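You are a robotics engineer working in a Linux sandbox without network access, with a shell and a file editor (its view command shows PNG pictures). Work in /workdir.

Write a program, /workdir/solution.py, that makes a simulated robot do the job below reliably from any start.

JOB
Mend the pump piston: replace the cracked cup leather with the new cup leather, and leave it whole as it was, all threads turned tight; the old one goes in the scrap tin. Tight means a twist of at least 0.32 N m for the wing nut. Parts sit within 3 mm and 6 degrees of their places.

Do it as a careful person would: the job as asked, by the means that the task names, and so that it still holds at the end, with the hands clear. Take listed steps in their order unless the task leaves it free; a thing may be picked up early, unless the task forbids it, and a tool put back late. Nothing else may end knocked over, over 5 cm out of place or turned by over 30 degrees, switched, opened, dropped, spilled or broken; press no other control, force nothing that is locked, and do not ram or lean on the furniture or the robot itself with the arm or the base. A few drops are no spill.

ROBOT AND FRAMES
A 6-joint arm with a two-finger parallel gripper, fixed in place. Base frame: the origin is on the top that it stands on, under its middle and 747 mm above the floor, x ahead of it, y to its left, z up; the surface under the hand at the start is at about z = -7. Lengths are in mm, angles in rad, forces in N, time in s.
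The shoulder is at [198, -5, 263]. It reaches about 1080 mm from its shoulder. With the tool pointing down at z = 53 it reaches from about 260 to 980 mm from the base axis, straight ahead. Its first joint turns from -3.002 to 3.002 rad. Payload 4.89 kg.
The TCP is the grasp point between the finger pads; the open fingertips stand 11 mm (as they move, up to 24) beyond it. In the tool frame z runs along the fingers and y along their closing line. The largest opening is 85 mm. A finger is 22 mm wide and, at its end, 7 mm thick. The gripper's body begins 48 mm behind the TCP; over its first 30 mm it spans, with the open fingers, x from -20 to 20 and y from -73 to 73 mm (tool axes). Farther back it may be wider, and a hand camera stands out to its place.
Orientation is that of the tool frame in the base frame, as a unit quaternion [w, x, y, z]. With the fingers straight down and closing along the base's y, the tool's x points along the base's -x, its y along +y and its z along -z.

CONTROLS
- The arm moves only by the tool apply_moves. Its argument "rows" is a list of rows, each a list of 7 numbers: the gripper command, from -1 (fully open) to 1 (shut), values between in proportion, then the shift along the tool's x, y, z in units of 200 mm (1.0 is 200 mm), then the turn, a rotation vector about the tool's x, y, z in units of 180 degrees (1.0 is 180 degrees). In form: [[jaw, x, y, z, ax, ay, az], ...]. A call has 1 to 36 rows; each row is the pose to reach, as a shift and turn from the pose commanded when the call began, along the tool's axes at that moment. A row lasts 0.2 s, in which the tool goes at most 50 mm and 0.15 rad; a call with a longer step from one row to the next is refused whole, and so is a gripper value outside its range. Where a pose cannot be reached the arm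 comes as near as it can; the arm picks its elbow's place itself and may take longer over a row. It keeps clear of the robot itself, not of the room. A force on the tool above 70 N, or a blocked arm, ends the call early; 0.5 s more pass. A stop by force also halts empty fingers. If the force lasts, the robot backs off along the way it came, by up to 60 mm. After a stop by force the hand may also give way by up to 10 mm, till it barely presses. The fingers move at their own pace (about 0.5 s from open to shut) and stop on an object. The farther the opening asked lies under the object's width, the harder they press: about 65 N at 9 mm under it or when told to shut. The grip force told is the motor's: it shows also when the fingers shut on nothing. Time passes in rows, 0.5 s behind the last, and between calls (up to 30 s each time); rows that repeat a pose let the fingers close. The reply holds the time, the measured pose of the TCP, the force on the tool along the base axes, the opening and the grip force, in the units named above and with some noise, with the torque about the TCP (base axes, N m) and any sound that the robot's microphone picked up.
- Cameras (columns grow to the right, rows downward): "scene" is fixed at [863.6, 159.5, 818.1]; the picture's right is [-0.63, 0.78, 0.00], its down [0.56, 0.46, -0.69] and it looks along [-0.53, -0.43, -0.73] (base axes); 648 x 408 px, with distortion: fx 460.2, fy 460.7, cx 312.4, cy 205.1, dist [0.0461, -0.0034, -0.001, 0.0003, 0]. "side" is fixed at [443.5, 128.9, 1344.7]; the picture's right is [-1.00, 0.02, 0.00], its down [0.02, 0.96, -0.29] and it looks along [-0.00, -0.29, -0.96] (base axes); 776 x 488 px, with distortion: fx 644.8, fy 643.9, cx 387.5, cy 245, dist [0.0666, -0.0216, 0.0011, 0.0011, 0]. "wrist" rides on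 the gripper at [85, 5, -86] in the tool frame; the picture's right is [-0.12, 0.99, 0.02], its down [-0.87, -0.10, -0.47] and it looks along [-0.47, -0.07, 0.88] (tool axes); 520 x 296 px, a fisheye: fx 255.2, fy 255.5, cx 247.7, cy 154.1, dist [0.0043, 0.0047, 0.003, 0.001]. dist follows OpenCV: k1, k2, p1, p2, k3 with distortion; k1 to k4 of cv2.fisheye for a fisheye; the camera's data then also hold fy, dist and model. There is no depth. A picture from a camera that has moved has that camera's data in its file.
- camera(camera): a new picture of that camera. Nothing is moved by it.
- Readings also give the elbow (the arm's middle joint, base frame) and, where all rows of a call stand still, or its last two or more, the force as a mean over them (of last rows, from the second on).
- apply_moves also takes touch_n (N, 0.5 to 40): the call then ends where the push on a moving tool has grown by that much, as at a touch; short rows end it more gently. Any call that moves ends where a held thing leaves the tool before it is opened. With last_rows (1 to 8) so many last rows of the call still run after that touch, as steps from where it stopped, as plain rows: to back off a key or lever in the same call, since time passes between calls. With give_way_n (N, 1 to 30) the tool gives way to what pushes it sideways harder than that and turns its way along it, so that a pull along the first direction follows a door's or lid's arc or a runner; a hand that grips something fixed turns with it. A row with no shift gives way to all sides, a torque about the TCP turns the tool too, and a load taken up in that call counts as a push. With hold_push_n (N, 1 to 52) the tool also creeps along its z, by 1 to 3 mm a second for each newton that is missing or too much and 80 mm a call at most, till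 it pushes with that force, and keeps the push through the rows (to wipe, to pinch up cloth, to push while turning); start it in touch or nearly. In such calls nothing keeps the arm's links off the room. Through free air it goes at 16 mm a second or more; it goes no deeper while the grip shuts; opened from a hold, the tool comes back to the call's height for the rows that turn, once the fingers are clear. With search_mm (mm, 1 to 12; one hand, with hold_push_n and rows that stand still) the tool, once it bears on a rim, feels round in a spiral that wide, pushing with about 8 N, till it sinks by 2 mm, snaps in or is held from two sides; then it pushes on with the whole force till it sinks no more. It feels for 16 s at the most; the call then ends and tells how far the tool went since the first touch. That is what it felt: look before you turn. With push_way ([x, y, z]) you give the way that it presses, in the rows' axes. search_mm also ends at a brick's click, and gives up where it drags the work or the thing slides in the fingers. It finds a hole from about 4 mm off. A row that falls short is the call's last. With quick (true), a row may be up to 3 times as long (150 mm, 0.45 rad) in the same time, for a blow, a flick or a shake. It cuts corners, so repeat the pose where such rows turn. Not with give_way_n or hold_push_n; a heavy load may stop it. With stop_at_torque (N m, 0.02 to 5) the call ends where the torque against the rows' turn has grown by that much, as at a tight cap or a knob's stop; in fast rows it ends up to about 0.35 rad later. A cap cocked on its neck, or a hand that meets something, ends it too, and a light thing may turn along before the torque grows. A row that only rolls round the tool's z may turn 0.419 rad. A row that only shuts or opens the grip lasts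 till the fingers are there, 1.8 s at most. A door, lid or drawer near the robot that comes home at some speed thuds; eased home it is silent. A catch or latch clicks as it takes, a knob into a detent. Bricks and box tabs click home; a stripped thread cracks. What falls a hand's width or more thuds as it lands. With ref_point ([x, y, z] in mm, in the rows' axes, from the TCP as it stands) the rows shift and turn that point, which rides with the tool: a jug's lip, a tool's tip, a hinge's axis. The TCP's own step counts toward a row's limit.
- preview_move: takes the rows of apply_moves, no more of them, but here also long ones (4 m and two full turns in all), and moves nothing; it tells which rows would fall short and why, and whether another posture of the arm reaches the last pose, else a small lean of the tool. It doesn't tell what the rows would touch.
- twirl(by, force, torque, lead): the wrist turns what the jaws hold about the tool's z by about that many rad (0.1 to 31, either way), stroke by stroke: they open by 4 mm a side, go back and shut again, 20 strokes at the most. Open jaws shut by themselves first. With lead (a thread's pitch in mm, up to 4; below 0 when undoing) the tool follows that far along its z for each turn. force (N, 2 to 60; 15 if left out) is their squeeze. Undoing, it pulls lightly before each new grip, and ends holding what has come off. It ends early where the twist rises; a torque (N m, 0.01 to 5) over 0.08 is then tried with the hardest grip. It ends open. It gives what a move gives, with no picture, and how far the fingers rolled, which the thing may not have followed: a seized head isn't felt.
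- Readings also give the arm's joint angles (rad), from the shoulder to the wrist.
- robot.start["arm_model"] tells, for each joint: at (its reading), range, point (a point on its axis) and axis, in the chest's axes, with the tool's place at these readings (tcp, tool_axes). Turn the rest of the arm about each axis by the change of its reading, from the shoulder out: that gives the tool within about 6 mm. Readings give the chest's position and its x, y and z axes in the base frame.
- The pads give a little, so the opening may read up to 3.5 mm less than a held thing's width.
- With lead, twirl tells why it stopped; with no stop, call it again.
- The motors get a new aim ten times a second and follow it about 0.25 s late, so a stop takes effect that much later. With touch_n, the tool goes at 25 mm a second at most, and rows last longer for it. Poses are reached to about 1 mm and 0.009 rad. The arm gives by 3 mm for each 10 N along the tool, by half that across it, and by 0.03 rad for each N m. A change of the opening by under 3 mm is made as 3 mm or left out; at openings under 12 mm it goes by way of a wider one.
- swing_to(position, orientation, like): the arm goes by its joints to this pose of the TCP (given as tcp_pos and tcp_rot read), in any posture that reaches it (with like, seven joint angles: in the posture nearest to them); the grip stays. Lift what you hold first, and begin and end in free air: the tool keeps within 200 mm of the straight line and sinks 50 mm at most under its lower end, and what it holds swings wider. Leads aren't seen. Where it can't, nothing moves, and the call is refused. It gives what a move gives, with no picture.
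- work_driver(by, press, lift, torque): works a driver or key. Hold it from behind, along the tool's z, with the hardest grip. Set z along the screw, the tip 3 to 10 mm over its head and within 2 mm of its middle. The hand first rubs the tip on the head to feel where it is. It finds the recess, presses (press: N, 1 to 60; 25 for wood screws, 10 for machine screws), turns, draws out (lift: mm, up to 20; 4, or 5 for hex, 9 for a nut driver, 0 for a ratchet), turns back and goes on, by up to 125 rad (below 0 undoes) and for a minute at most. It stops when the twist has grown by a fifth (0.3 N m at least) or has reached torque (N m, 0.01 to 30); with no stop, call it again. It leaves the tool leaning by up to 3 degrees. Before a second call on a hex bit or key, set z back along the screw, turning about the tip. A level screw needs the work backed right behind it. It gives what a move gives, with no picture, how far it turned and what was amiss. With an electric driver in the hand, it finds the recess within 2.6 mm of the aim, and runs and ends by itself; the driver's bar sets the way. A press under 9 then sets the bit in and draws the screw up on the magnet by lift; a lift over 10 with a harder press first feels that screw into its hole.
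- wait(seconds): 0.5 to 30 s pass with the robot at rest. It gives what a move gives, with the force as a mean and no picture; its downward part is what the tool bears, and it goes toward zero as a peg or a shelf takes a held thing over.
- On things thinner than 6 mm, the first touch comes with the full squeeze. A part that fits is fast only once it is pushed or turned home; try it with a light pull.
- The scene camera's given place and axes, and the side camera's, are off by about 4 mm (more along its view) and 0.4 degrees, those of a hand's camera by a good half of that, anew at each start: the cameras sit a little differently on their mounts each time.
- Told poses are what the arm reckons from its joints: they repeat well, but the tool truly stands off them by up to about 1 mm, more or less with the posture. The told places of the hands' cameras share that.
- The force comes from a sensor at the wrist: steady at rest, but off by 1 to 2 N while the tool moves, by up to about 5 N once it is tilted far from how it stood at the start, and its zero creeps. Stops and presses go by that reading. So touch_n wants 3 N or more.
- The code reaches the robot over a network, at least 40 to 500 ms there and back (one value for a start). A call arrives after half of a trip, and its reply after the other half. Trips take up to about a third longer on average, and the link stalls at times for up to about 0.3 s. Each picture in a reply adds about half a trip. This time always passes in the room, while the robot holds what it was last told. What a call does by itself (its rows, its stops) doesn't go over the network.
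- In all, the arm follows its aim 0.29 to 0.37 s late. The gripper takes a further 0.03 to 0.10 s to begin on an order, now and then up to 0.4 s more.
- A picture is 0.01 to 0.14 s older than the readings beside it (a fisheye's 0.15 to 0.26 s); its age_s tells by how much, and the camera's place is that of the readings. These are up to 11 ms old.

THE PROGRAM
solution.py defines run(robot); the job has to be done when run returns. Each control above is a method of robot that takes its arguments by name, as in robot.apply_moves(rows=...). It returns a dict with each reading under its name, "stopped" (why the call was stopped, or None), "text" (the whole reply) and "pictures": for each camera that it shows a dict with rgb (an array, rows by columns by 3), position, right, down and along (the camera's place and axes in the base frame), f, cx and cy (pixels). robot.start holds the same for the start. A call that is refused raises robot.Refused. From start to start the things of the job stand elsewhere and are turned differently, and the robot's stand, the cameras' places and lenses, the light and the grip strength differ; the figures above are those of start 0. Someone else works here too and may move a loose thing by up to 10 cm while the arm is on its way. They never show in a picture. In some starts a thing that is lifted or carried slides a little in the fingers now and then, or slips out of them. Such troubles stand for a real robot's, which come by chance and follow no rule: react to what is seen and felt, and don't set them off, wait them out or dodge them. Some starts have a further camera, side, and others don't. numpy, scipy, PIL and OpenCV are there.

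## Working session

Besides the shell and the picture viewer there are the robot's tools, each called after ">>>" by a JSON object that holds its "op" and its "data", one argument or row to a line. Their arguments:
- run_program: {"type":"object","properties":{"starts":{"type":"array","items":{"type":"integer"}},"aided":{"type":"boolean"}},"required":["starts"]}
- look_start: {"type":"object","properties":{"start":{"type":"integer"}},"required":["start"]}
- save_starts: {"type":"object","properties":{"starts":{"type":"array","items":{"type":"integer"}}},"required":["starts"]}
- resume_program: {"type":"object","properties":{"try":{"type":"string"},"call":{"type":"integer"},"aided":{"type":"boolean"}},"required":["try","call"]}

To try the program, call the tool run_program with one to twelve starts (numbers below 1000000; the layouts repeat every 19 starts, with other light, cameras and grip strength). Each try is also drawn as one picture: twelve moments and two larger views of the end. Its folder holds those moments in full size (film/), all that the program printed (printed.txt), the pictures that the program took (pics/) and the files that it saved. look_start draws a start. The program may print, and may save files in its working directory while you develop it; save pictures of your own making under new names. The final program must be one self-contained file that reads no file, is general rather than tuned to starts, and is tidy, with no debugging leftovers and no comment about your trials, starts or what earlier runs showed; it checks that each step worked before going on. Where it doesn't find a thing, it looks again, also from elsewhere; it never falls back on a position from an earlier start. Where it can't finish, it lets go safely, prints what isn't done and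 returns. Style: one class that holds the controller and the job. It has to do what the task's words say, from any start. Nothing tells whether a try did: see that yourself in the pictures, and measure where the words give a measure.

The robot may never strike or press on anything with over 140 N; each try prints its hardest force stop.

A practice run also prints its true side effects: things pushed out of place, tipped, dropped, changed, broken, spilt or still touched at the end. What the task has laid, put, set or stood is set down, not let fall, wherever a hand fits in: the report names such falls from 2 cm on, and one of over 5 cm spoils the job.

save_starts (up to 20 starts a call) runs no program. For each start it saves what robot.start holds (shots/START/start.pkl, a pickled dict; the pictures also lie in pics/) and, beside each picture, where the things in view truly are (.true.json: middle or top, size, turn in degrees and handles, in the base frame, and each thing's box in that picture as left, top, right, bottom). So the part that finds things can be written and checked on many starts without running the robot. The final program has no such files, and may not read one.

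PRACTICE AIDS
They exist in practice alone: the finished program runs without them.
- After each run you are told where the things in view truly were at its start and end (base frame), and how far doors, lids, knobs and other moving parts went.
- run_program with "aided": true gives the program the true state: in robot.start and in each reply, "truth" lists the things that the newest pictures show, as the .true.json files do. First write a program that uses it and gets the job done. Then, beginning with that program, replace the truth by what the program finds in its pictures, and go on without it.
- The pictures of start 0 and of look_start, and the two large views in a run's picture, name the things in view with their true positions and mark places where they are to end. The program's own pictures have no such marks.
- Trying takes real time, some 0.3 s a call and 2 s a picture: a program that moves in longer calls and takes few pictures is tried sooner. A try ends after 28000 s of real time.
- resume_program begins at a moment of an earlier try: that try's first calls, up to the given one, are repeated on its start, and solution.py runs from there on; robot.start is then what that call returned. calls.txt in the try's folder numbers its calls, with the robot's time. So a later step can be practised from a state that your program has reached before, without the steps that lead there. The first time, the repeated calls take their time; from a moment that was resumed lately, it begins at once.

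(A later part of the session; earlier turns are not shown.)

>>> {"op": "run_program", "data": {
  "starts": [57,58,59,60,61,62,63,64,65,66],
  "aided": true
}}

```text
start 57: the program ran to its end; ended at 26 s after 21 calls; force stops 0; side effects: none; picture: runs/016_start57/film.png
truly, at the start (base frame, mm): piston jig middle [516.0, -309.0, 70.0], turned 141.0 degrees; piston plate middle [516.0, -309.0, 74.0], turned 141.0 degrees; cup leather middle [686.0, -249.0, 10.0], turned 169.0 degrees; brass spreader middle [516.0, -309.0, 95.0], turned 141.0 degrees; valve cage middle [516.0, -309.0, 122.0], turned 141.0 degrees; wing nut middle [516.0, -309.0, 149.0], turned 141.0 degrees; cracked cup leather middle [516.0, -309.0, 86.0], turned 141.0 degrees; scrap tin top [289.0, -255.0, -3.0], turned 163.0 degrees; pump piston leaflet middle [324.0, -544.0, 137.0], turned -175.0 degrees; scrap tin middle [289.0, -255.0, 8.0], turned 163.0 degrees
truly, at the end (base frame, mm): piston jig middle [516.0, -309.0, 70.0], turned 141.0 degrees; piston plate middle [516.0, -309.0, 74.0], turned 141.0 degrees; cup leather middle [686.0, -249.0, 10.0], turned 169.0 degrees; brass spreader middle [516.0, -309.0, 95.0], turned 141.0 degrees; valve cage middle [516.0, -309.0, 122.0], turned 141.0 degrees; wing nut middle [516.0, -309.0, 149.0], turned 141.0 degrees; cracked cup leather middle [516.0, -309.0, 86.0], turned 141.0 degrees; scrap tin top [289.0, -255.0, -3.0], turned 163.0 degrees; spares board middle [729.0, -259.0, -2.0], turned -150.0 degrees; frog game leaflet middle [803.0, -514.0, 137.0], turned -174.0 degrees; scrap tin middle [289.0, -255.0, 8.0], turned 163.0 degrees

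start 58: the program ran to its end; ended at 23 s after 21 calls; force stops 0; side effects: none; picture: runs/016_start58/film.png
truly, at the start (base frame, mm): piston jig middle [414.0, -192.0, 68.0], turned -69.0 degrees; piston plate middle [414.0, -192.0, 71.0], turned -69.0 degrees; cup leather middle [329.0, 123.0, 8.0], turned 133.0 degrees; brass spreader middle [414.0, -192.0, 93.0], turned -69.0 degrees; valve cage middle [414.0, -192.0, 120.0], turned -69.0 degrees; wing nut middle [414.0, -192.0, 147.0], turned -69.0 degrees; cracked cup leather middle [414.0, -192.0, 84.0], turned -69.0 degrees; scrap tin top [643.0, -302.0, -5.0], turned -70.0 degrees; spares board middle [333.0, 86.0, -4.0], turned -41.0 degrees
truly, at the end (base frame, mm): piston jig middle [414.0, -192.0, 68.0], turned -69.0 degrees; piston plate middle [414.0, -192.0, 71.0], turned -69.0 degrees; cup leather middle [329.0, 123.0, 8.0], turned 133.0 degrees; brass spreader middle [414.0, -192.0, 93.0], turned -69.0 degrees; valve cage middle [414.0, -192.0, 120.0], turned -69.0 degrees; wing nut middle [414.0, -192.0, 147.0], turned -69.0 degrees; cracked cup leather middle [414.0, -192.0, 84.0], turned -69.0 degrees; scrap tin top [643.0, -302.0, -5.0], turned -70.0 degrees; spares board middle [333.0, 86.0, -4.0], turned -41.0 degrees; frog game leaflet middle [547.0, 302.0, 122.0], turned -48.0 degrees

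start 59: the program ran to its end; ended at 24 s after 21 calls; force stops 0; side effects: none; picture: runs/016_start59/film.png
truly, at the start (base frame, mm): piston jig middle [519.0, -301.0, 75.0], turned -137.0 degrees; piston plate middle [519.0, -301.0, 78.0], turned -137.0 degrees; cup leather middle [667.0, -183.0, 15.0], turned -128.0 degrees; brass spreader middle [519.0, -301.0, 100.0], turned -137.0 degrees; valve cage middle [519.0, -301.0, 127.0], turned -137.0 degrees; wing nut middle [519.0, -301.0, 155.0], turned -137.0 degrees; cracked cup leather middle [519.0, -301.0, 91.0], turned -137.0 degrees; scrap tin top [253.0, -238.0, 2.0], turned -163.0 degrees
truly, at the end (base frame, mm): piston jig middle [519.0, -301.0, 75.0], turned -137.0 degrees; piston plate middle [519.0, -301.0, 78.0], turned -137.0 degrees; cup leather middle [667.0, -183.0, 15.0], turned -128.0 degrees; brass spreader middle [519.0, -301.0, 100.0], turned -137.0 degrees; valve cage middle [519.0, -301.0, 127.0], turned -137.0 degrees; wing nut middle [519.0, -301.0, 155.0], turned -137.0 degrees; cracked cup leather middle [519.0, -301.0, 91.0], turned -137.0 degrees; scrap tin top [253.0, -238.0, 2.0], turned -163.0 degrees; spares board middle [725.0, -172.0, 2.0], turned 176.0 degrees; frog game leaflet middle [796.0, -551.0, 136.0], turned -177.0 degrees; scrap tin middle [253.0, -238.0, 13.0], turned -163.0 degrees

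start 60: the program ran to its end; ended at 22 s after 21 calls; force stops 0; side effects: none; picture: runs/016_start60/film.png
truly, at the start (base frame, mm): piston jig middle [230.0, -489.0, 77.0], turned -165.0 degrees; piston plate middle [230.0, -489.0, 81.0], turned -165.0 degrees; cup leather middle [267.0, -243.0, 17.0], turned -55.0 degrees; brass spreader middle [230.0, -489.0, 102.0], turned -165.0 degrees; valve cage middle [230.0, -489.0, 130.0], turned -165.0 degrees; wing nut middle [230.0, -489.0, 157.0], turned -165.0 degrees; cracked cup leather middle [230.0, -489.0, 93.0], turned -165.0 degrees; scrap tin top [223.0, -736.0, 3.0], turned -118.0 degrees; spares board middle [253.0, -277.0, 4.0], turned -67.0 degrees; scrap tin middle [223.0, -736.0, 15.0], turned -118.0 degrees
truly, at the end (base frame, mm): piston jig middle [230.0, -489.0, 77.0], turned -165.0 degrees; piston plate middle [230.0, -489.0, 81.0], turned -165.0 degrees; cup leather middle [267.0, -243.0, 17.0], turned -55.0 degrees; brass spreader middle [230.0, -489.0, 102.0], turned -165.0 degrees; valve cage middle [230.0, -489.0, 130.0], turned -165.0 degrees; wing nut middle [230.0, -489.0, 157.0], turned -165.0 degrees; cracked cup leather middle [230.0, -489.0, 93.0], turned -165.0 degrees; scrap tin top [223.0, -736.0, 3.0], turned -118.0 degrees; spares board middle [253.0, -277.0, 4.0], turned -67.0 degrees; frog game leaflet middle [584.0, -210.0, 130.0], turned -90.0 degrees

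start 61: the program ran to its end; ended at 22 s after 21 calls; force stops 0; side effects: none; picture: runs/016_start61/film.png
truly, at the start (base frame, mm): piston jig middle [507.0, -274.0, 66.0], turned -154.0 degrees; piston plate middle [507.0, -274.0, 69.0], turned -154.0 degrees; cup leather middle [714.0, -259.0, 9.0], turned -80.0 degrees; brass spreader middle [507.0, -274.0, 90.0], turned -154.0 degrees; valve cage middle [507.0, -274.0, 116.0], turned -154.0 degrees; wing nut middle [507.0, -274.0, 142.0], turned -154.0 degrees; cracked cup leather middle [507.0, -274.0, 81.0], turned -154.0 degrees; scrap tin top [199.0, -295.0, -4.0], turned 171.0 degrees; pump piston leaflet middle [179.0, -556.0, 119.0], turned 179.0 degrees; scrap tin middle [199.0, -295.0, 7.0], turned 171.0 degrees
truly, at the end (base frame, mm): piston jig middle [507.0, -274.0, 66.0], turned -154.0 degrees; piston plate middle [507.0, -274.0, 69.0], turned -154.0 degrees; cup leather middle [714.0, -259.0, 9.0], turned -80.0 degrees; brass spreader middle [507.0, -274.0, 90.0], turned -154.0 degrees; valve cage middle [507.0, -274.0, 116.0], turned -154.0 degrees; wing nut middle [507.0, -274.0, 142.0], turned -154.0 degrees; cracked cup leather middle [507.0, -274.0, 81.0], turned -154.0 degrees; scrap tin top [199.0, -295.0, -4.0], turned 171.0 degrees; spares board middle [697.0, -214.0, -3.0], turned 162.0 degrees; frog game leaflet middle [776.0, -535.0, 119.0], turned -174.0 degrees

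start 62: the program ran to its end; ended at 27 s after 21 calls; force stops 0; side effects: none; picture: runs/016_start62/film.png
truly, at the start (base frame, mm): piston jig middle [336.0, -464.0, 69.0], turned -103.0 degrees; piston plate middle [336.0, -464.0, 73.0], turned -103.0 degrees; cup leather middle [309.0, -248.0, 1.0], turned -104.0 degrees; brass spreader middle [336.0, -464.0, 94.0], turned -103.0 degrees; valve cage middle [336.0, -464.0, 121.0], turned -103.0 degrees; wing nut middle [336.0, -464.0, 147.0], turned -103.0 degrees; cracked cup leather middle [336.0, -464.0, 85.0], turned -103.0 degrees; scrap tin top [229.0, -668.0, -3.0], turned -107.0 degrees; scrap tin middle [229.0, -668.0, 7.0], turned -107.0 degrees
truly, at the end (base frame, mm): piston jig middle [336.0, -464.0, 69.0], turned -103.0 degrees; piston plate middle [336.0, -464.0, 73.0], turned -103.0 degrees; cup leather middle [309.0, -248.0, 1.0], turned -104.0 degrees; brass spreader middle [336.0, -464.0, 94.0], turned -103.0 degrees; valve cage middle [336.0, -464.0, 121.0], turned -103.0 degrees; wing nut middle [336.0, -464.0, 147.0], turned -103.0 degrees; cracked cup leather middle [336.0, -464.0, 85.0], turned -103.0 degrees; scrap tin top [229.0, -668.0, -3.0], turned -107.0 degrees; spares board middle [186.0, -269.0, -2.0], turned -83.0 degrees; frog game leaflet middle [607.0, -158.0, 122.0], turned -90.0 degrees; scrap tin middle [229.0, -668.0, 7.0], turned -107.0 degrees; pump piston leaflet middle [590.0, -596.0, 122.0], turned -93.0 degrees

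start 63: the program ran to its end; ended at 23 s after 21 calls; force stops 0; side effects: none; picture: runs/016_start63/film.png
truly, at the start (base frame, mm): piston jig middle [462.0, -394.0, 71.0], turned -159.0 degrees; piston plate middle [462.0, -394.0, 75.0], turned -159.0 degrees; cup leather middle [636.0, -287.0, 2.0], turned 12.0 degrees; brass spreader middle [462.0, -394.0, 96.0], turned -159.0 degrees; valve cage middle [462.0, -394.0, 123.0], turned -159.0 degrees; wing nut middle [462.0, -394.0, 150.0], turned -159.0 degrees; cracked cup leather middle [462.0, -394.0, 87.0], turned -159.0 degrees; scrap tin top [221.0, -290.0, -2.0], turned 177.0 degrees
truly, at the end (base frame, mm):

start 64: the program ran to its end; ended at 23 s after 21 calls; force stops 0; side effects: none; picture: runs/016_start64/film.png
truly, at the start (base frame, mm): piston jig middle [460.0, -273.0, 69.0], turned -172.0 degrees; piston plate middle [460.0, -273.0, 72.0], turned -172.0 degrees; cup leather middle [713.0, -268.0, 8.0], turned 96.0 degrees; brass spreader middle [460.0, -273.0, 93.0], turned -172.0 degrees; valve cage middle [460.0, -273.0, 119.0], turned -172.0 degrees; wing nut middle [460.0, -273.0, 145.0], turned -172.0 degrees; cracked cup leather middle [460.0, -273.0, 85.0], turned -172.0 degrees; scrap tin top [208.0, -341.0, 0.0], turned 180.0 degrees; pump piston leaflet middle [207.0, -538.0, 119.0], turned 171.0 degrees; scrap tin middle [208.0, -341.0, 11.0], turned 180.0 degrees
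truly, at the end (base frame, mm): piston jig middle [460.0, -273.0, 69.0], turned -172.0 degrees; piston plate middle [460.0, -273.0, 72.0], turned -172.0 degrees; cup leather middle [713.0, -268.0, 8.0], turned 96.0 degrees; brass spreader middle [460.0, -273.0, 93.0], turned -172.0 degrees; valve cage middle [460.0, -273.0, 119.0], turned -172.0 degrees; wing nut middle [460.0, -273.0, 145.0], turned -172.0 degrees; cracked cup leather middle [460.0, -273.0, 85.0], turned -172.0 degrees; scrap tin top [208.0, -341.0, 0.0], turned 180.0 degrees; spares board middle [673.0, -358.0, 0.0], turned -159.0 degrees; frog game leaflet middle [751.0, -646.0, 119.0], turned 179.0 degrees

start 65: the program ran to its end; ended at 28 s after 21 calls; force stops 0; side effects: none; picture: runs/016_start65/film.png
truly, at the start (base frame, mm): piston jig middle [155.0, 515.0, 67.0], turned -137.0 degrees; piston plate middle [155.0, 515.0, 70.0], turned -137.0 degrees; cup leather middle [49.0, 715.0, 8.0], turned -131.0 degrees; brass spreader middle [155.0, 515.0, 91.0], turned -137.0 degrees; valve cage middle [155.0, 515.0, 118.0], turned -137.0 degrees; wing nut middle [155.0, 515.0, 144.0], turned -137.0 degrees; cracked cup leather middle [155.0, 515.0, 83.0], turned -137.0 degrees; scrap tin top [11.0, 335.0, -4.0], turned -96.0 degrees; pump piston leaflet middle [346.0, 137.0, 126.0], turned -82.0 degrees
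truly, at the end (base frame, mm): piston jig middle [155.0, 515.0, 67.0], turned -137.0 degrees; piston plate middle [155.0, 515.0, 70.0], turned -137.0 degrees; cup leather middle [49.0, 715.0, 8.0], turned -131.0 degrees; brass spreader middle [155.0, 515.0, 91.0], turned -137.0 degrees; valve cage middle [155.0, 515.0, 118.0], turned -137.0 degrees; wing nut middle [155.0, 515.0, 144.0], turned -137.0 degrees; cracked cup leather middle [155.0, 515.0, 83.0], turned -137.0 degrees; scrap tin top [11.0, 335.0, -4.0], turned -96.0 degrees; spares board middle [49.0, 710.0, -4.0], turned -138.0 degrees; frog game leaflet middle [424.0, 746.0, 126.0], turned -92.0 degrees; scrap tin middle [11.0, 335.0, 7.0], turned -96.0 degrees

start 66: the program ran to its end; ended at 22 s after 21 calls; force stops 0; side effects: none; picture: runs/016_start66/film.png
truly, at the start (base frame, mm): piston jig middle [500.0, -218.0, 68.0], turned 117.0 degrees; piston plate middle [500.0, -218.0, 71.0], turned 117.0 degrees; cup leather middle [691.0, -174.0, 1.0], turned -41.0 degrees; brass spreader middle [500.0, -218.0, 91.0], turned 117.0 degrees; valve cage middle [500.0, -218.0, 117.0], turned 117.0 degrees; wing nut middle [500.0, -218.0, 144.0], turned 117.0 degrees; cracked cup leather middle [500.0, -218.0, 83.0], turned 117.0 degrees; scrap tin top [289.0, -224.0, -3.0], turned -178.0 degrees; pump piston leaflet middle [280.0, -455.0, 131.0], turned -178.0 degrees; scrap tin middle [289.0, -224.0, 8.0], turned -178.0 degrees
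truly, at the end (base frame, mm): piston jig middle [500.0, -218.0, 68.0], turned 117.0 degrees; piston plate middle [500.0, -218.0, 71.0], turned 117.0 degrees; cup leather middle [691.0, -174.0, 1.0], turned -41.0 degrees; brass spreader middle [500.0, -218.0, 91.0], turned 117.0 degrees; valve cage middle [500.0, -218.0, 117.0], turned 117.0 degrees; wing nut middle [500.0, -218.0, 144.0], turned 117.0 degrees; cracked cup leather middle [500.0, -218.0, 83.0], turned 117.0 degrees; scrap tin top [289.0, -224.0, -3.0], turned -178.0 degrees; spares board middle [679.0, -256.0, -2.0], turned 166.0 degrees; frog game leaflet middle [765.0, -549.0, 131.0], turned 180.0 degrees; scrap tin middle [289.0, -224.0, 8.0], turned -178.0 degrees
```

```bash
cd /workdir && ls . dev runs my | head -120 && cat dev/base.py dev/cam.py dev/coarse.py dev/e8.py dev/shots.py dev/mont.py
```

```text
.:
dev
my
pics
runs
shots
solution.py
start0

dev:
base.py
cam.py
coarse.py
e1.py
e2.py
e3.py
e4.py
e5.py
e6.py
e7.py
e8.py
mont.py
shots.py
t1.py
t2.py
tools_m.py
tools_ov.py

my:
all_scene0.png
all_scene1.png
all_side0.png
all_side1.png
all_wrist0.png
all_wrist1.png
m.png
m1.png

runs:
002_start0
003_start0
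004_start0
005_start0
006_start0
007_start0
008_start0
009_start0
010_start0
011_start0
012_start0
013_start0
016_start57
016_start58
016_start59
016_start60
016_start61
016_start62
016_start63
016_start64
016_start65
016_start66
import numpy as np, cv2, pickle
from scipy.spatial.transform import Rotation as Rot

def quat_to_R(q):
    return Rot.from_quat([q[1], q[2], q[3], q[0]]).as_matrix()
def R_to_quat(R):
    x,y,z,w=Rot.from_matrix(R).as_quat(); return [float(w),float(x),float(y),float(z)]
def down(yaw, tilt=0.0):
    """yaw: direction of tool -x (the way the camera leans to look)"""
    R=Rot.from_euler('z',yaw).as_matrix() @ np.diag([-1.,1.,-1.])
    return R @ Rot.from_euler('y',-tilt).as_matrix()

class Base:
    def __init__(s, robot):
        s.r=robot; s.last=robot.start; s.jaw=-1.0; s.truth={}; s.log=[]
        s.note(robot.start)
        s.p=np.array(s.last['tcp_pos'],float); s.R=quat_to_R(s.last['tcp_rot'])
    def note(s,o):
        if 'tcp_pos' in o: s.last=o
        t=o.get('truth')
        if t:
            for th in (t['things'] if isinstance(t,dict) else t):
                if 'centre' in th: s.truth[th['name']]=th
        return o
    def sync(s):
        s.p=np.array(s.last['tcp_pos'],float); s.R=quat_to_R(s.last['tcp_rot'])
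    def move(s,p=None,R=None,width=None,step=45.,hold=0,verbose=False,**kw):
        p=s.p if p is None else np.array(p,float); R=s.R if R is None else R
        if width is not None: s.jaw=float(np.clip(1-2*width/85.,-1,1))
        d=s.R.T@(p-s.p); rv=Rot.from_matrix(s.R.T@R).as_rotvec()
        n=max(1,int(np.ceil(max(np.linalg.norm(d)/step,np.linalg.norm(rv)/0.14))))
        rows=[[s.jaw,*(d*k/n/200),*(rv*k/n/np.pi)] for k in range(1,n+1)]
        rows+= [rows[-1]]*hold
        o=s.note(s.r.apply_moves(rows=[[float(v) for v in r] for r in rows],**kw))
        if o['stopped']: s.sync()
        else: s.p,s.R=p,R
        brief(o,'move')
        return o
    def pic(s,c='wrist',tag=''):
        o=s.note(s.r.camera(camera=c)); p=o['pictures'][c]
        s.log.append(dict(tag=tag,cam=c,pic=p,tcp=s.last['tcp_pos'],rot=s.last['tcp_rot'],width=s.last['gripper_width'],truth=dict(s.truth)))
        return o
    def save(s):
        pickle.dump(s.log,open('log.pkl','wb'))
def brief(o,tag=''):
    extra={k:v for k,v in o.items() if k not in ('text','time_s','tcp_pos','tcp_rot','force','wrist_torque','gripper_width','finger_force','joint angles','elbow','chest position','chest axes','truth','pictures',"joints allow a turn about the tool's z of") and v is not None and not k.startswith('stopped in')}
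    R=quat_to_R(o['tcp_rot']); yaw=np.degrees(np.arctan2(-R[1,0],-R[0,0]))
    print(tag,'t',o['time_s'],'p',o['tcp_pos'],'yaw %.1f'%yaw,'F',o['force'],'T',o['wrist_torque'],'w',o['gripper_width'],'g',o['finger_force'],extra)
def tr(b,*names):
    for n in names:
        t=b.truth.get(n); print('    TRUTH',n,t and (t['centre'],t['yaw'],t['tilt'],t['foot_top_z']))
def jaw(w): return float(np.clip(1-2*w/85.,-1,1))
def rows(b,rr,tag='rows',**kw):
    """rr: list of (width, dz_up, yaw_ccw)"""
    R=[[jaw(w),0.,0.,-dz/200.,0.,0.,-a/np.pi] for w,dz,a in rr]
    o=b.note(b.r.apply_moves(rows=R,**kw)); b.jaw=R[-1][0]
    if o['stopped'] or 'hold_push_n' in kw: b.sync()
    else:
        b.p=b.p+[0,0,rr[-1][1]]; b.R=Rot.from_euler('z',rr[-1][2]).as_matrix()@b.R
    brief(o,tag); return o
def ext(w): return np.sqrt(57.1**2-(w/2-4.9)**2)-32.3
def wait(b,t=0.5,tag='wait'):
    o=b.note(b.r.wait(seconds=t)); brief(o,tag); return o
_brief=brief
def brief(o,tag=''):
    _brief(o,tag)
    for l in o['text'].split('\n'):
        if ':' not in l and l.strip(): print('      TEXT',l)
def _brief(o,tag=''):
    extra={k:(v[:60] if isinstance(v,str) and k=='stopped' else v) for k,v in o.items() if k not in ('text','time_s','tcp_pos','tcp_rot','force','wrist_torque','gripper_width','finger_force','joint angles','elbow','chest position','chest axes','truth','pictures',"joints allow a turn about the tool's z of",'mean force','arm_model') and v is not None and not k.startswith('stopped in')}
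    R=quat_to_R(o['tcp_rot']); yaw=np.degrees(np.arctan2(-R[1,0],-R[0,0]))
    f=lambda v:' '.join(str(x) for x in v)
    print(tag,'p',f(o['tcp_pos']),'yaw %.1f'%yaw,'F',f(o.get('mean force',o['force'])),'T',f(o['wrist_torque']),'w',o['gripper_width'],extra or '')
import numpy as np, cv2
class Cam:
    def __init__(s,pic):
        s.rgb=pic['rgb']; s.pos=np.array(pic['position'],float)
        s.axes=np.array([pic['right'],pic['down'],pic['along']],float)
        s.f=np.array([pic['f'],pic.get('fy',pic['f'])]); s.c=np.array([pic['cx'],pic['cy']])
        s.dist=np.array(pic.get('dist',np.zeros(5)),float); s.fish=pic.get('model')=='fisheye'
    def project(s,P):
        q=(P-s.pos)@s.axes.T
        if s.fish:
            r=np.hypot(q[...,0],q[...,1])+1e-9; t=np.arctan2(r,q[...,2]); t2=t*t; k=s.dist
            xy=q[...,:2]*(t*(1+t2*(k[0]+t2*(k[1]+t2*(k[2]+t2*k[3]))))/r)[...,None]
        else:
            z=np.maximum(q[...,2],1e-3); x=q[...,0]/z; y=q[...,1]/z; r2=np.minimum(x*x+y*y,1.2); k1,k2,p1,p2,k3=s.dist
            g=1+r2*(k1+r2*(k2+r2*k3))
            xy=np.stack([x*g+2*p1*x*y+p2*(r2+2*x*x),y*g+p1*(r2+2*y*y)+2*p2*x*y],-1)
        return xy*s.f+s.c
    def top(s,c,half,z,res):
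        a=np.arange(-half,half,res)
        X,Y=np.meshgrid(c[0]+a,c[1]-a)
        uv=s.project(np.stack([X,Y,np.full_like(X,z,dtype=float)],-1)).astype(np.float32)
        return cv2.remap(s.rgb,uv[...,0],uv[...,1],cv2.INTER_LINEAR)
def plate_map(view,res=6.,half=900):
    im=view.top((0,0),half,6,res).astype(np.float32); seen=im.sum(-1)>0
    L=np.log(im+8); gr=L[...,1]-L[...,0]; gb=L[...,1]-L[...,2]
    green=np.clip((gr-0.04)/0.2,0,1)*np.clip((gb+0.12)/0.1,0,1)
    wood=(np.clip((0.06-gr)/0.1,0,1)*np.clip((L[...,0]-L[...,2])/0.1,0,1)*seen).astype(np.float32)
    a=np.arange(-18,19)*res; X,Y=np.meshgrid(a,-a); best=None
    out=[]
    for yaw in np.arange(0,np.pi,np.pi/12):
        u=X*np.cos(yaw)+Y*np.sin(yaw); v=Y*np.cos(yaw)-X*np.sin(yaw)
        d=np.maximum(abs(u)-72,abs(v)-48)
        ki=((d<-4)&(d>-30)).astype(np.float32); ko=((d>6)&(d<26)).astype(np.float32)
        out.append(cv2.filter2D(green,-1,ki/ki.sum())*cv2.filter2D(wood,-1,ko/ko.sum())**2)
    return np.array(out)
def jig_guesses(views,res=6.,half=900):
    S=sum(plate_map(v)**2 for v in views); sc=S.max(0); out=[]
    a=np.arange(-half,half,res); X,Y=np.meshgrid(a,-a)
    sc[(np.hypot(X,Y)<250)|(np.hypot(X,Y)>900)]=0
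    for k in range(3):
        i=np.unravel_index(sc.argmax(),sc.shape); out.append((X[i],Y[i],S[:,i[0],i[1]].argmax()*15,sc[i]))
        sc[np.hypot(X-X[i],Y-Y[i])<120]=0
    return out
def j1(p):
    return np.arctan2(p[1],p[0]-60)-np.arcsin(min(1,133.3/np.hypot(p[0]-60,p[1])))
def run(robot):
    global brief
    brief=lambda o,tag='': (_brief(o,tag) if o['stopped'] or 'out of reach' in o['text'] else None)
    b=Base(robot)
    for c,p in robot.start['pictures'].items(): b.log.append(dict(tag='start',cam=c,pic=p,tcp=b.last['tcp_pos'],rot=b.last['tcp_rot'],width=85,truth=dict(b.truth)))
    g=jig_guesses([Cam(p) for p in robot.start['pictures'].values()])[0]
    J=np.array(g[:2]); y=j1(J)+0.75*np.pi*(1 if j1(J)<0 else -1); sg=-1 if j1(J)<0 else 1
    b.move([*J,400],down(y))
    for k in range(4):
        if k: rows(b,[(85,0,sg*np.pi/8*i) for i in range(1,5)]); y+=sg*np.pi/2
        b.pic(tag='survey')
    J=np.array(b.truth['wing nut']['centre'][:2])
    b.move([*J,200])
    for k in range(4):
        if k: rows(b,[(85,0,-sg*np.pi/8*i) for i in range(1,5)]); y-=sg*np.pi/2
        b.pic(tag='close')
    L=np.array(b.truth['cup leather']['centre'][:2])
    b.move([*J,260])
    b.move([*L,200],down(j1(L))); b.pic(tag='leather')
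    b.move([*L,90]); b.pic(tag='leather')
    b.save()
import pickle, json, numpy as np, os
def load(s):
    d=pickle.load(open(f'/workdir/shots/{s}/start.pkl','rb'))
    seen={}
    for c in ('scene','wrist','side'):
        f=f'/workdir/shots/{s}/pics/000_{c}.true.json'
        if os.path.exists(f):
            for t in json.load(open(f))['things']:
                if 'centre' in t: seen[t['name']]=t
    return d,seen
def allstarts(): return sorted(int(s) for s in os.listdir('/workdir/shots'))
if __name__=='__main__':
  for s in sorted(allstarts(),key=lambda s:(s%19,s)):
    d,t=load(s)
    f=lambda n:(' '.join('%d'%v for v in t[n]['centre'][:2])+' y%d'%t[n]['yaw']+(' T%d'%t[n]['tilt'] if t[n]['tilt'] else '')) if n in t else '-'
    print(s,'S' if 'side' in d['pictures'] else '-','tcp',*np.int_(d['tcp_pos']),'|J',f('piston jig'),t.get('piston jig',{}).get('foot_top_z'),'nut',t.get('wing nut',{}).get('yaw'),t.get('wing nut',{}).get('foot_top_z',[0])[0],'|L',f('cup leather'),'|T',f('scrap tin'))
import sys,pickle,numpy as np,cv2
def montage(ims,cols,path,labels=None):
    h=max(i.shape[0] for i in ims); w=max(i.shape[1] for i in ims)
    rows=(len(ims)+cols-1)//cols
    out=np.zeros((rows*h,cols*w,3),np.uint8)
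    for k,i in enumerate(ims):
        y,x=k//cols*h,k%cols*w
        out[y:y+i.shape[0],x:x+i.shape[1]]=i if i.ndim==3 else i[:,:,None]
        if labels: cv2.putText(out,str(labels[k]),(x+3,y+14),0,0.45,(255,255,0),1,cv2.LINE_AA)
    cv2.imwrite(path,out[:,:,::-1])
if __name__=='__main__':
    log=pickle.load(open(sys.argv[1]+'/log.pkl','rb'))
    idx=eval(sys.argv[2]) if sys.argv[2]!='all' else range(len(log)); sc=float(sys.argv[3]); cols=int(sys.argv[4])
    crop=eval(sys.argv[5]) if len(sys.argv)>5 else None
    ims=[]
    for i in idx:
        im=log[i]['pic']['rgb']
        if crop: im=im[crop[1]:crop[3],crop[0]:crop[2]]
        ims.append(cv2.resize(im,None,fx=sc,fy=sc,interpolation=cv2.INTER_CUBIC))
    montage(ims,cols,'my/m.png',[f"{i} {log[i]['tag']}" for i in idx])
```

View /workdir/start0/pics/000_scene.png

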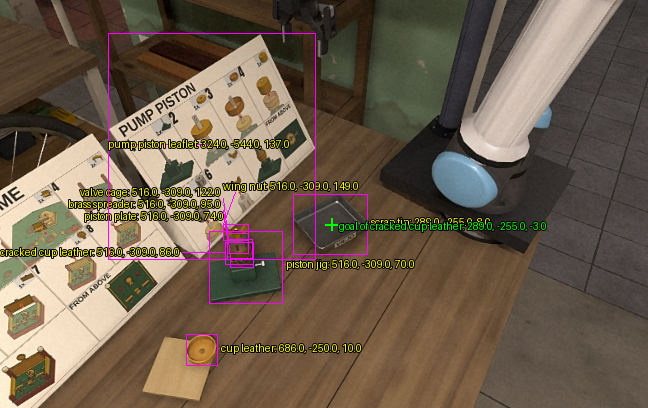

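>>> {"op": "run_program", "data": {
  "starts": [67,68,69,70,71,72,73,74,75],
  "aided": true
}}

```text
start 67: the program ran to its end; ended at 25 s after 21 calls; force stops 0; side effects: none; picture: runs/017_start67/film.png
truly, at the start (base frame, mm): piston jig middle [167.0, -489.0, 75.0], turned -27.0 degrees; piston plate middle [167.0, -489.0, 78.0], turned -27.0 degrees; cup leather middle [310.0, -220.0, 5.0], turned 157.0 degrees; brass spreader middle [167.0, -489.0, 100.0], turned -27.0 degrees; valve cage middle [167.0, -489.0, 127.0], turned -27.0 degrees; wing nut middle [167.0, -489.0, 155.0], turned -27.0 degrees; cracked cup leather middle [167.0, -489.0, 91.0], turned -27.0 degrees; scrap tin top [237.0, -748.0, 2.0], turned -74.0 degrees; frog game leaflet middle [578.0, -171.0, 121.0], turned -85.0 degrees
truly, at the end (base frame, mm): piston jig middle [167.0, -489.0, 75.0], turned -27.0 degrees; piston plate middle [167.0, -489.0, 78.0], turned -27.0 degrees; cup leather middle [310.0, -220.0, 5.0], turned 157.0 degrees; brass spreader middle [167.0, -489.0, 100.0], turned -27.0 degrees; valve cage middle [167.0, -489.0, 127.0], turned -27.0 degrees; wing nut middle [167.0, -489.0, 155.0], turned -27.0 degrees; cracked cup leather middle [167.0, -489.0, 91.0], turned -27.0 degrees; scrap tin top [237.0, -748.0, 2.0], turned -74.0 degrees; spares board middle [198.0, -206.0, 2.0], turned 97.0 degrees; frog game leaflet middle [578.0, -171.0, 121.0], turned -85.0 degrees

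start 68: the program ran to its end; ended at 22 s after 21 calls; force stops 0; side effects: none; picture: runs/017_start68/film.png
truly, at the start (base frame, mm): piston jig middle [412.0, -277.0, 67.0], turned -45.0 degrees; piston plate middle [412.0, -277.0, 71.0], turned -45.0 degrees; cup leather middle [366.0, -107.0, -1.0], turned 85.0 degrees; brass spreader middle [412.0, -277.0, 91.0], turned -45.0 degrees; valve cage middle [412.0, -277.0, 118.0], turned -45.0 degrees; wing nut middle [412.0, -277.0, 145.0], turned -45.0 degrees; cracked cup leather middle [412.0, -277.0, 83.0], turned -45.0 degrees; scrap tin top [618.0, -407.0, -4.0], turned -42.0 degrees; scrap tin middle [618.0, -407.0, 7.0], turned -42.0 degrees; spares board middle [267.0, -87.0, -4.0], turned -44.0 degrees
truly, at the end (base frame, mm): piston jig middle [412.0, -277.0, 67.0], turned -45.0 degrees; piston plate middle [412.0, -277.0, 71.0], turned -45.0 degrees; cup leather middle [366.0, -107.0, -1.0], turned 85.0 degrees; brass spreader middle [412.0, -277.0, 91.0], turned -45.0 degrees; valve cage middle [412.0, -277.0, 118.0], turned -45.0 degrees; wing nut middle [412.0, -277.0, 145.0], turned -45.0 degrees; cracked cup leather middle [412.0, -277.0, 83.0], turned -45.0 degrees; scrap tin top [618.0, -407.0, -4.0], turned -42.0 degrees; spares board middle [267.0, -87.0, -4.0], turned -44.0 degrees; frog game leaflet middle [480.0, 214.0, 123.0], turned -41.0 degrees; scrap tin middle [618.0, -407.0, 7.0], turned -42.0 degrees

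start 69: the program ran to its end; ended at 24 s after 21 calls; force stops 0; side effects: none; picture: runs/017_start69/film.png
truly, at the start (base frame, mm): piston jig middle [253.0, -448.0, 78.0], turned -59.0 degrees; piston plate middle [253.0, -448.0, 82.0], turned -59.0 degrees; cup leather middle [319.0, -198.0, 16.0], turned 150.0 degrees; brass spreader middle [253.0, -448.0, 104.0], turned -59.0 degrees; valve cage middle [253.0, -448.0, 131.0], turned -59.0 degrees; wing nut middle [253.0, -448.0, 159.0], turned -59.0 degrees; cracked cup leather middle [253.0, -448.0, 95.0], turned -59.0 degrees; scrap tin top [262.0, -684.0, 4.0], turned -85.0 degrees; spares board middle [300.0, -212.0, 4.0], turned -103.0 degrees; frog game leaflet middle [619.0, -223.0, 129.0], turned -97.0 degrees
truly, at the end (base frame, mm): piston jig middle [253.0, -448.0, 78.0], turned -59.0 degrees; piston plate middle [253.0, -448.0, 82.0], turned -59.0 degrees; cup leather middle [319.0, -198.0, 16.0], turned 150.0 degrees; brass spreader middle [253.0, -448.0, 104.0], turned -59.0 degrees; valve cage middle [253.0, -448.0, 131.0], turned -59.0 degrees; wing nut middle [253.0, -448.0, 159.0], turned -59.0 degrees; cracked cup leather middle [253.0, -448.0, 95.0], turned -59.0 degrees; scrap tin top [262.0, -684.0, 4.0], turned -85.0 degrees; spares board middle [300.0, -212.0, 4.0], turned -103.0 degrees; frog game leaflet middle [619.0, -223.0, 129.0], turned -97.0 degrees

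start 70: the program ran to its end; ended at 32 s after 21 calls; force stops 0; side effects: none; picture: runs/017_start70/film.png
truly, at the start (base frame, mm): piston jig middle [501.0, -296.0, 76.0], turned -134.0 degrees; piston plate middle [501.0, -296.0, 80.0], turned -134.0 degrees; cup leather middle [679.0, -173.0, 15.0], turned 43.0 degrees; brass spreader middle [501.0, -296.0, 101.0], turned -134.0 degrees; valve cage middle [501.0, -296.0, 129.0], turned -134.0 degrees; wing nut middle [501.0, -296.0, 156.0], turned -134.0 degrees; cracked cup leather middle [501.0, -296.0, 93.0], turned -134.0 degrees; scrap tin top [317.0, -227.0, 3.0], turned -141.0 degrees; spares board middle [688.0, -193.0, 3.0], turned 157.0 degrees
truly, at the end (base frame, mm): piston jig middle [501.0, -296.0, 76.0], turned -134.0 degrees; piston plate middle [501.0, -296.0, 80.0], turned -134.0 degrees; cup leather middle [679.0, -173.0, 15.0], turned 43.0 degrees; brass spreader middle [501.0, -296.0, 101.0], turned -134.0 degrees; valve cage middle [501.0, -296.0, 129.0], turned -134.0 degrees; wing nut middle [501.0, -296.0, 156.0], turned -134.0 degrees; cracked cup leather middle [501.0, -296.0, 93.0], turned -134.0 degrees; scrap tin top [317.0, -227.0, 3.0], turned -141.0 degrees; spares board middle [688.0, -193.0, 3.0], turned 157.0 degrees; scrap tin middle [317.0, -227.0, 15.0], turned -141.0 degrees; frog game leaflet middle [814.0, -547.0, 132.0], turned -174.0 degrees

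start 71: the program ran to its end; ended at 21 s after 21 calls; force stops 0; side effects: none; picture: runs/017_start71/film.png
truly, at the start (base frame, mm): piston jig middle [431.0, -372.0, 77.0], turned 113.0 degrees; piston plate middle [431.0, -372.0, 80.0], turned 113.0 degrees; cup leather middle [609.0, -338.0, 15.0], turned 92.0 degrees; brass spreader middle [431.0, -372.0, 102.0], turned 113.0 degrees; valve cage middle [431.0, -372.0, 129.0], turned 113.0 degrees; wing nut middle [431.0, -372.0, 156.0], turned 113.0 degrees; cracked cup leather middle [431.0, -372.0, 93.0], turned 113.0 degrees; scrap tin top [169.0, -334.0, 3.0], turned 151.0 degrees
truly, at the end (base frame, mm): piston jig middle [431.0, -372.0, 77.0], turned 113.0 degrees; piston plate middle [431.0, -372.0, 80.0], turned 113.0 degrees; cup leather middle [609.0, -338.0, 15.0], turned 92.0 degrees; brass spreader middle [431.0, -372.0, 102.0], turned 113.0 degrees; valve cage middle [431.0, -372.0, 129.0], turned 113.0 degrees; wing nut middle [431.0, -372.0, 156.0], turned 113.0 degrees; cracked cup leather middle [431.0, -372.0, 93.0], turned 113.0 degrees; scrap tin top [169.0, -334.0, 3.0], turned 151.0 degrees; spares board middle [590.0, -383.0, 3.0], turned -167.0 degrees; frog game leaflet middle [674.0, -697.0, 126.0], turned 174.0 degrees; pump piston leaflet middle [232.0, -580.0, 126.0], turned 180.0 degrees; scrap tin middle [169.0, -334.0, 15.0], turned 151.0 degrees

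start 72: the program ran to its end; ended at 22 s after 21 calls; force stops 0; side effects: none; picture: runs/017_start72/film.png
truly, at the start (base frame, mm): piston jig middle [447.0, -413.0, 75.0], turned 155.0 degrees; piston plate middle [447.0, -413.0, 78.0], turned 155.0 degrees; cup leather middle [673.0, -249.0, 13.0], turned 28.0 degrees; brass spreader middle [447.0, -413.0, 100.0], turned 155.0 degrees; valve cage middle [447.0, -413.0, 127.0], turned 155.0 degrees; wing nut middle [447.0, -413.0, 155.0], turned 155.0 degrees; cracked cup leather middle [447.0, -413.0, 91.0], turned 155.0 degrees; scrap tin top [187.0, -276.0, 0.0], turned 172.0 degrees; scrap tin middle [187.0, -276.0, 11.0], turned 172.0 degrees; spares board middle [684.0, -279.0, 1.0], turned -158.0 degrees
truly, at the end (base frame, mm): piston jig middle [447.0, -413.0, 75.0], turned 155.0 degrees; piston plate middle [447.0, -413.0, 78.0], turned 155.0 degrees; cup leather middle [673.0, -249.0, 13.0], turned 28.0 degrees; brass spreader middle [447.0, -413.0, 100.0], turned 155.0 degrees; valve cage middle [447.0, -413.0, 127.0], turned 155.0 degrees; wing nut middle [447.0, -413.0, 155.0], turned 155.0 degrees; cracked cup leather middle [447.0, -413.0, 91.0], turned 155.0 degrees; scrap tin top [187.0, -276.0, 0.0], turned 172.0 degrees; spares board middle [684.0, -279.0, 1.0], turned -158.0 degrees; frog game leaflet middle [690.0, -637.0, 127.0], turned 180.0 degrees

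start 73: the program ran to its end; ended at 28 s after 21 calls; force stops 0; side effects: none; picture: runs/017_start73/film.png
truly, at the start (base frame, mm): piston jig middle [485.0, -176.0, 71.0], turned 179.0 degrees; piston plate middle [485.0, -176.0, 74.0], turned 179.0 degrees; cup leather middle [780.0, -326.0, 8.0], turned 16.0 degrees; brass spreader middle [485.0, -176.0, 96.0], turned 179.0 degrees; valve cage middle [485.0, -176.0, 123.0], turned 179.0 degrees; wing nut middle [485.0, -176.0, 151.0], turned 179.0 degrees; cracked cup leather middle [485.0, -176.0, 87.0], turned 179.0 degrees; scrap tin top [254.0, -306.0, -3.0], turned -175.0 degrees; spares board middle [733.0, -266.0, -3.0], turned 171.0 degrees; scrap tin middle [254.0, -306.0, 8.0], turned -175.0 degrees
truly, at the end (base frame, mm): piston jig middle [485.0, -176.0, 71.0], turned 179.0 degrees; piston plate middle [485.0, -176.0, 74.0], turned 179.0 degrees; cup leather middle [780.0, -326.0, 8.0], turned 16.0 degrees; brass spreader middle [485.0, -176.0, 96.0], turned 179.0 degrees; valve cage middle [485.0, -176.0, 123.0], turned 179.0 degrees; wing nut middle [485.0, -176.0, 151.0], turned 179.0 degrees; cracked cup leather middle [485.0, -176.0, 87.0], turned 179.0 degrees; scrap tin top [254.0, -306.0, -3.0], turned -175.0 degrees; spares board middle [733.0, -266.0, -3.0], turned 171.0 degrees; frog game leaflet middle [792.0, -583.0, 132.0], turned -176.0 degrees

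start 74: the program ran to its end; ended at 23 s after 21 calls; force stops 0; side effects: none; picture: runs/017_start74/film.png
truly, at the start (base frame, mm): piston jig middle [533.0, -278.0, 73.0], turned -150.0 degrees; piston plate middle [533.0, -278.0, 76.0], turned -150.0 degrees; cup leather middle [725.0, -230.0, 12.0], turned -89.0 degrees; brass spreader middle [533.0, -278.0, 98.0], turned -150.0 degrees; valve cage middle [533.0, -278.0, 125.0], turned -150.0 degrees; wing nut middle [533.0, -278.0, 152.0], turned -150.0 degrees; cracked cup leather middle [533.0, -278.0, 89.0], turned -150.0 degrees; scrap tin top [320.0, -301.0, -1.0], turned -176.0 degrees; scrap tin middle [320.0, -301.0, 10.0], turned -176.0 degrees; spares board middle [700.0, -167.0, 0.0], turned 158.0 degrees
truly, at the end (base frame, mm): piston jig middle [533.0, -278.0, 73.0], turned -150.0 degrees; piston plate middle [533.0, -278.0, 76.0], turned -150.0 degrees; cup leather middle [725.0, -230.0, 12.0], turned -89.0 degrees; brass spreader middle [533.0, -278.0, 98.0], turned -150.0 degrees; valve cage middle [533.0, -278.0, 125.0], turned -150.0 degrees; wing nut middle [533.0, -278.0, 152.0], turned -150.0 degrees; cracked cup leather middle [533.0, -278.0, 89.0], turned -150.0 degrees; scrap tin top [320.0, -301.0, -1.0], turned -176.0 degrees; spares board middle [700.0, -167.0, 0.0], turned 158.0 degrees; frog game leaflet middle [802.0, -559.0, 136.0], turned -177.0 degrees; scrap tin middle [320.0, -301.0, 10.0], turned -176.0 degrees

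start 75: the program ran to its end; ended at 25 s after 21 calls; force stops 0; side effects: none; picture: runs/017_start75/film.png
truly, at the start (base frame, mm): piston jig middle [196.0, 512.0, 73.0], turned -52.0 degrees; piston plate middle [196.0, 512.0, 76.0], turned -52.0 degrees; cup leather middle [216.0, 665.0, 15.0], turned 179.0 degrees; brass spreader middle [196.0, 512.0, 97.0], turned -52.0 degrees; valve cage middle [196.0, 512.0, 123.0], turned -52.0 degrees; wing nut middle [196.0, 512.0, 150.0], turned -52.0 degrees; cracked cup leather middle [196.0, 512.0, 88.0], turned -52.0 degrees; scrap tin top [261.0, 270.0, 2.0], turned -84.0 degrees; scrap tin middle [261.0, 270.0, 13.0], turned -84.0 degrees; spares board middle [185.0, 681.0, 3.0], turned -93.0 degrees
truly, at the end (base frame, mm): piston jig middle [196.0, 512.0, 73.0], turned -52.0 degrees; piston plate middle [196.0, 512.0, 76.0], turned -52.0 degrees; cup leather middle [216.0, 665.0, 15.0], turned 179.0 degrees; brass spreader middle [196.0, 512.0, 97.0], turned -52.0 degrees; valve cage middle [196.0, 512.0, 123.0], turned -52.0 degrees; wing nut middle [196.0, 512.0, 150.0], turned -52.0 degrees; cracked cup leather middle [196.0, 512.0, 88.0], turned -52.0 degrees; scrap tin top [261.0, 270.0, 2.0], turned -84.0 degrees; spares board middle [185.0, 681.0, 3.0], turned -93.0 degrees; frog game leaflet middle [537.0, 807.0, 134.0], turned -85.0 degrees; scrap tin middle [261.0, 270.0, 13.0], turned -84.0 degrees
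```

```bash
cd /workdir && python3 dev/mont.py runs/016_start57 "range(3,13)" 1 3
```

```text
(no output)
```

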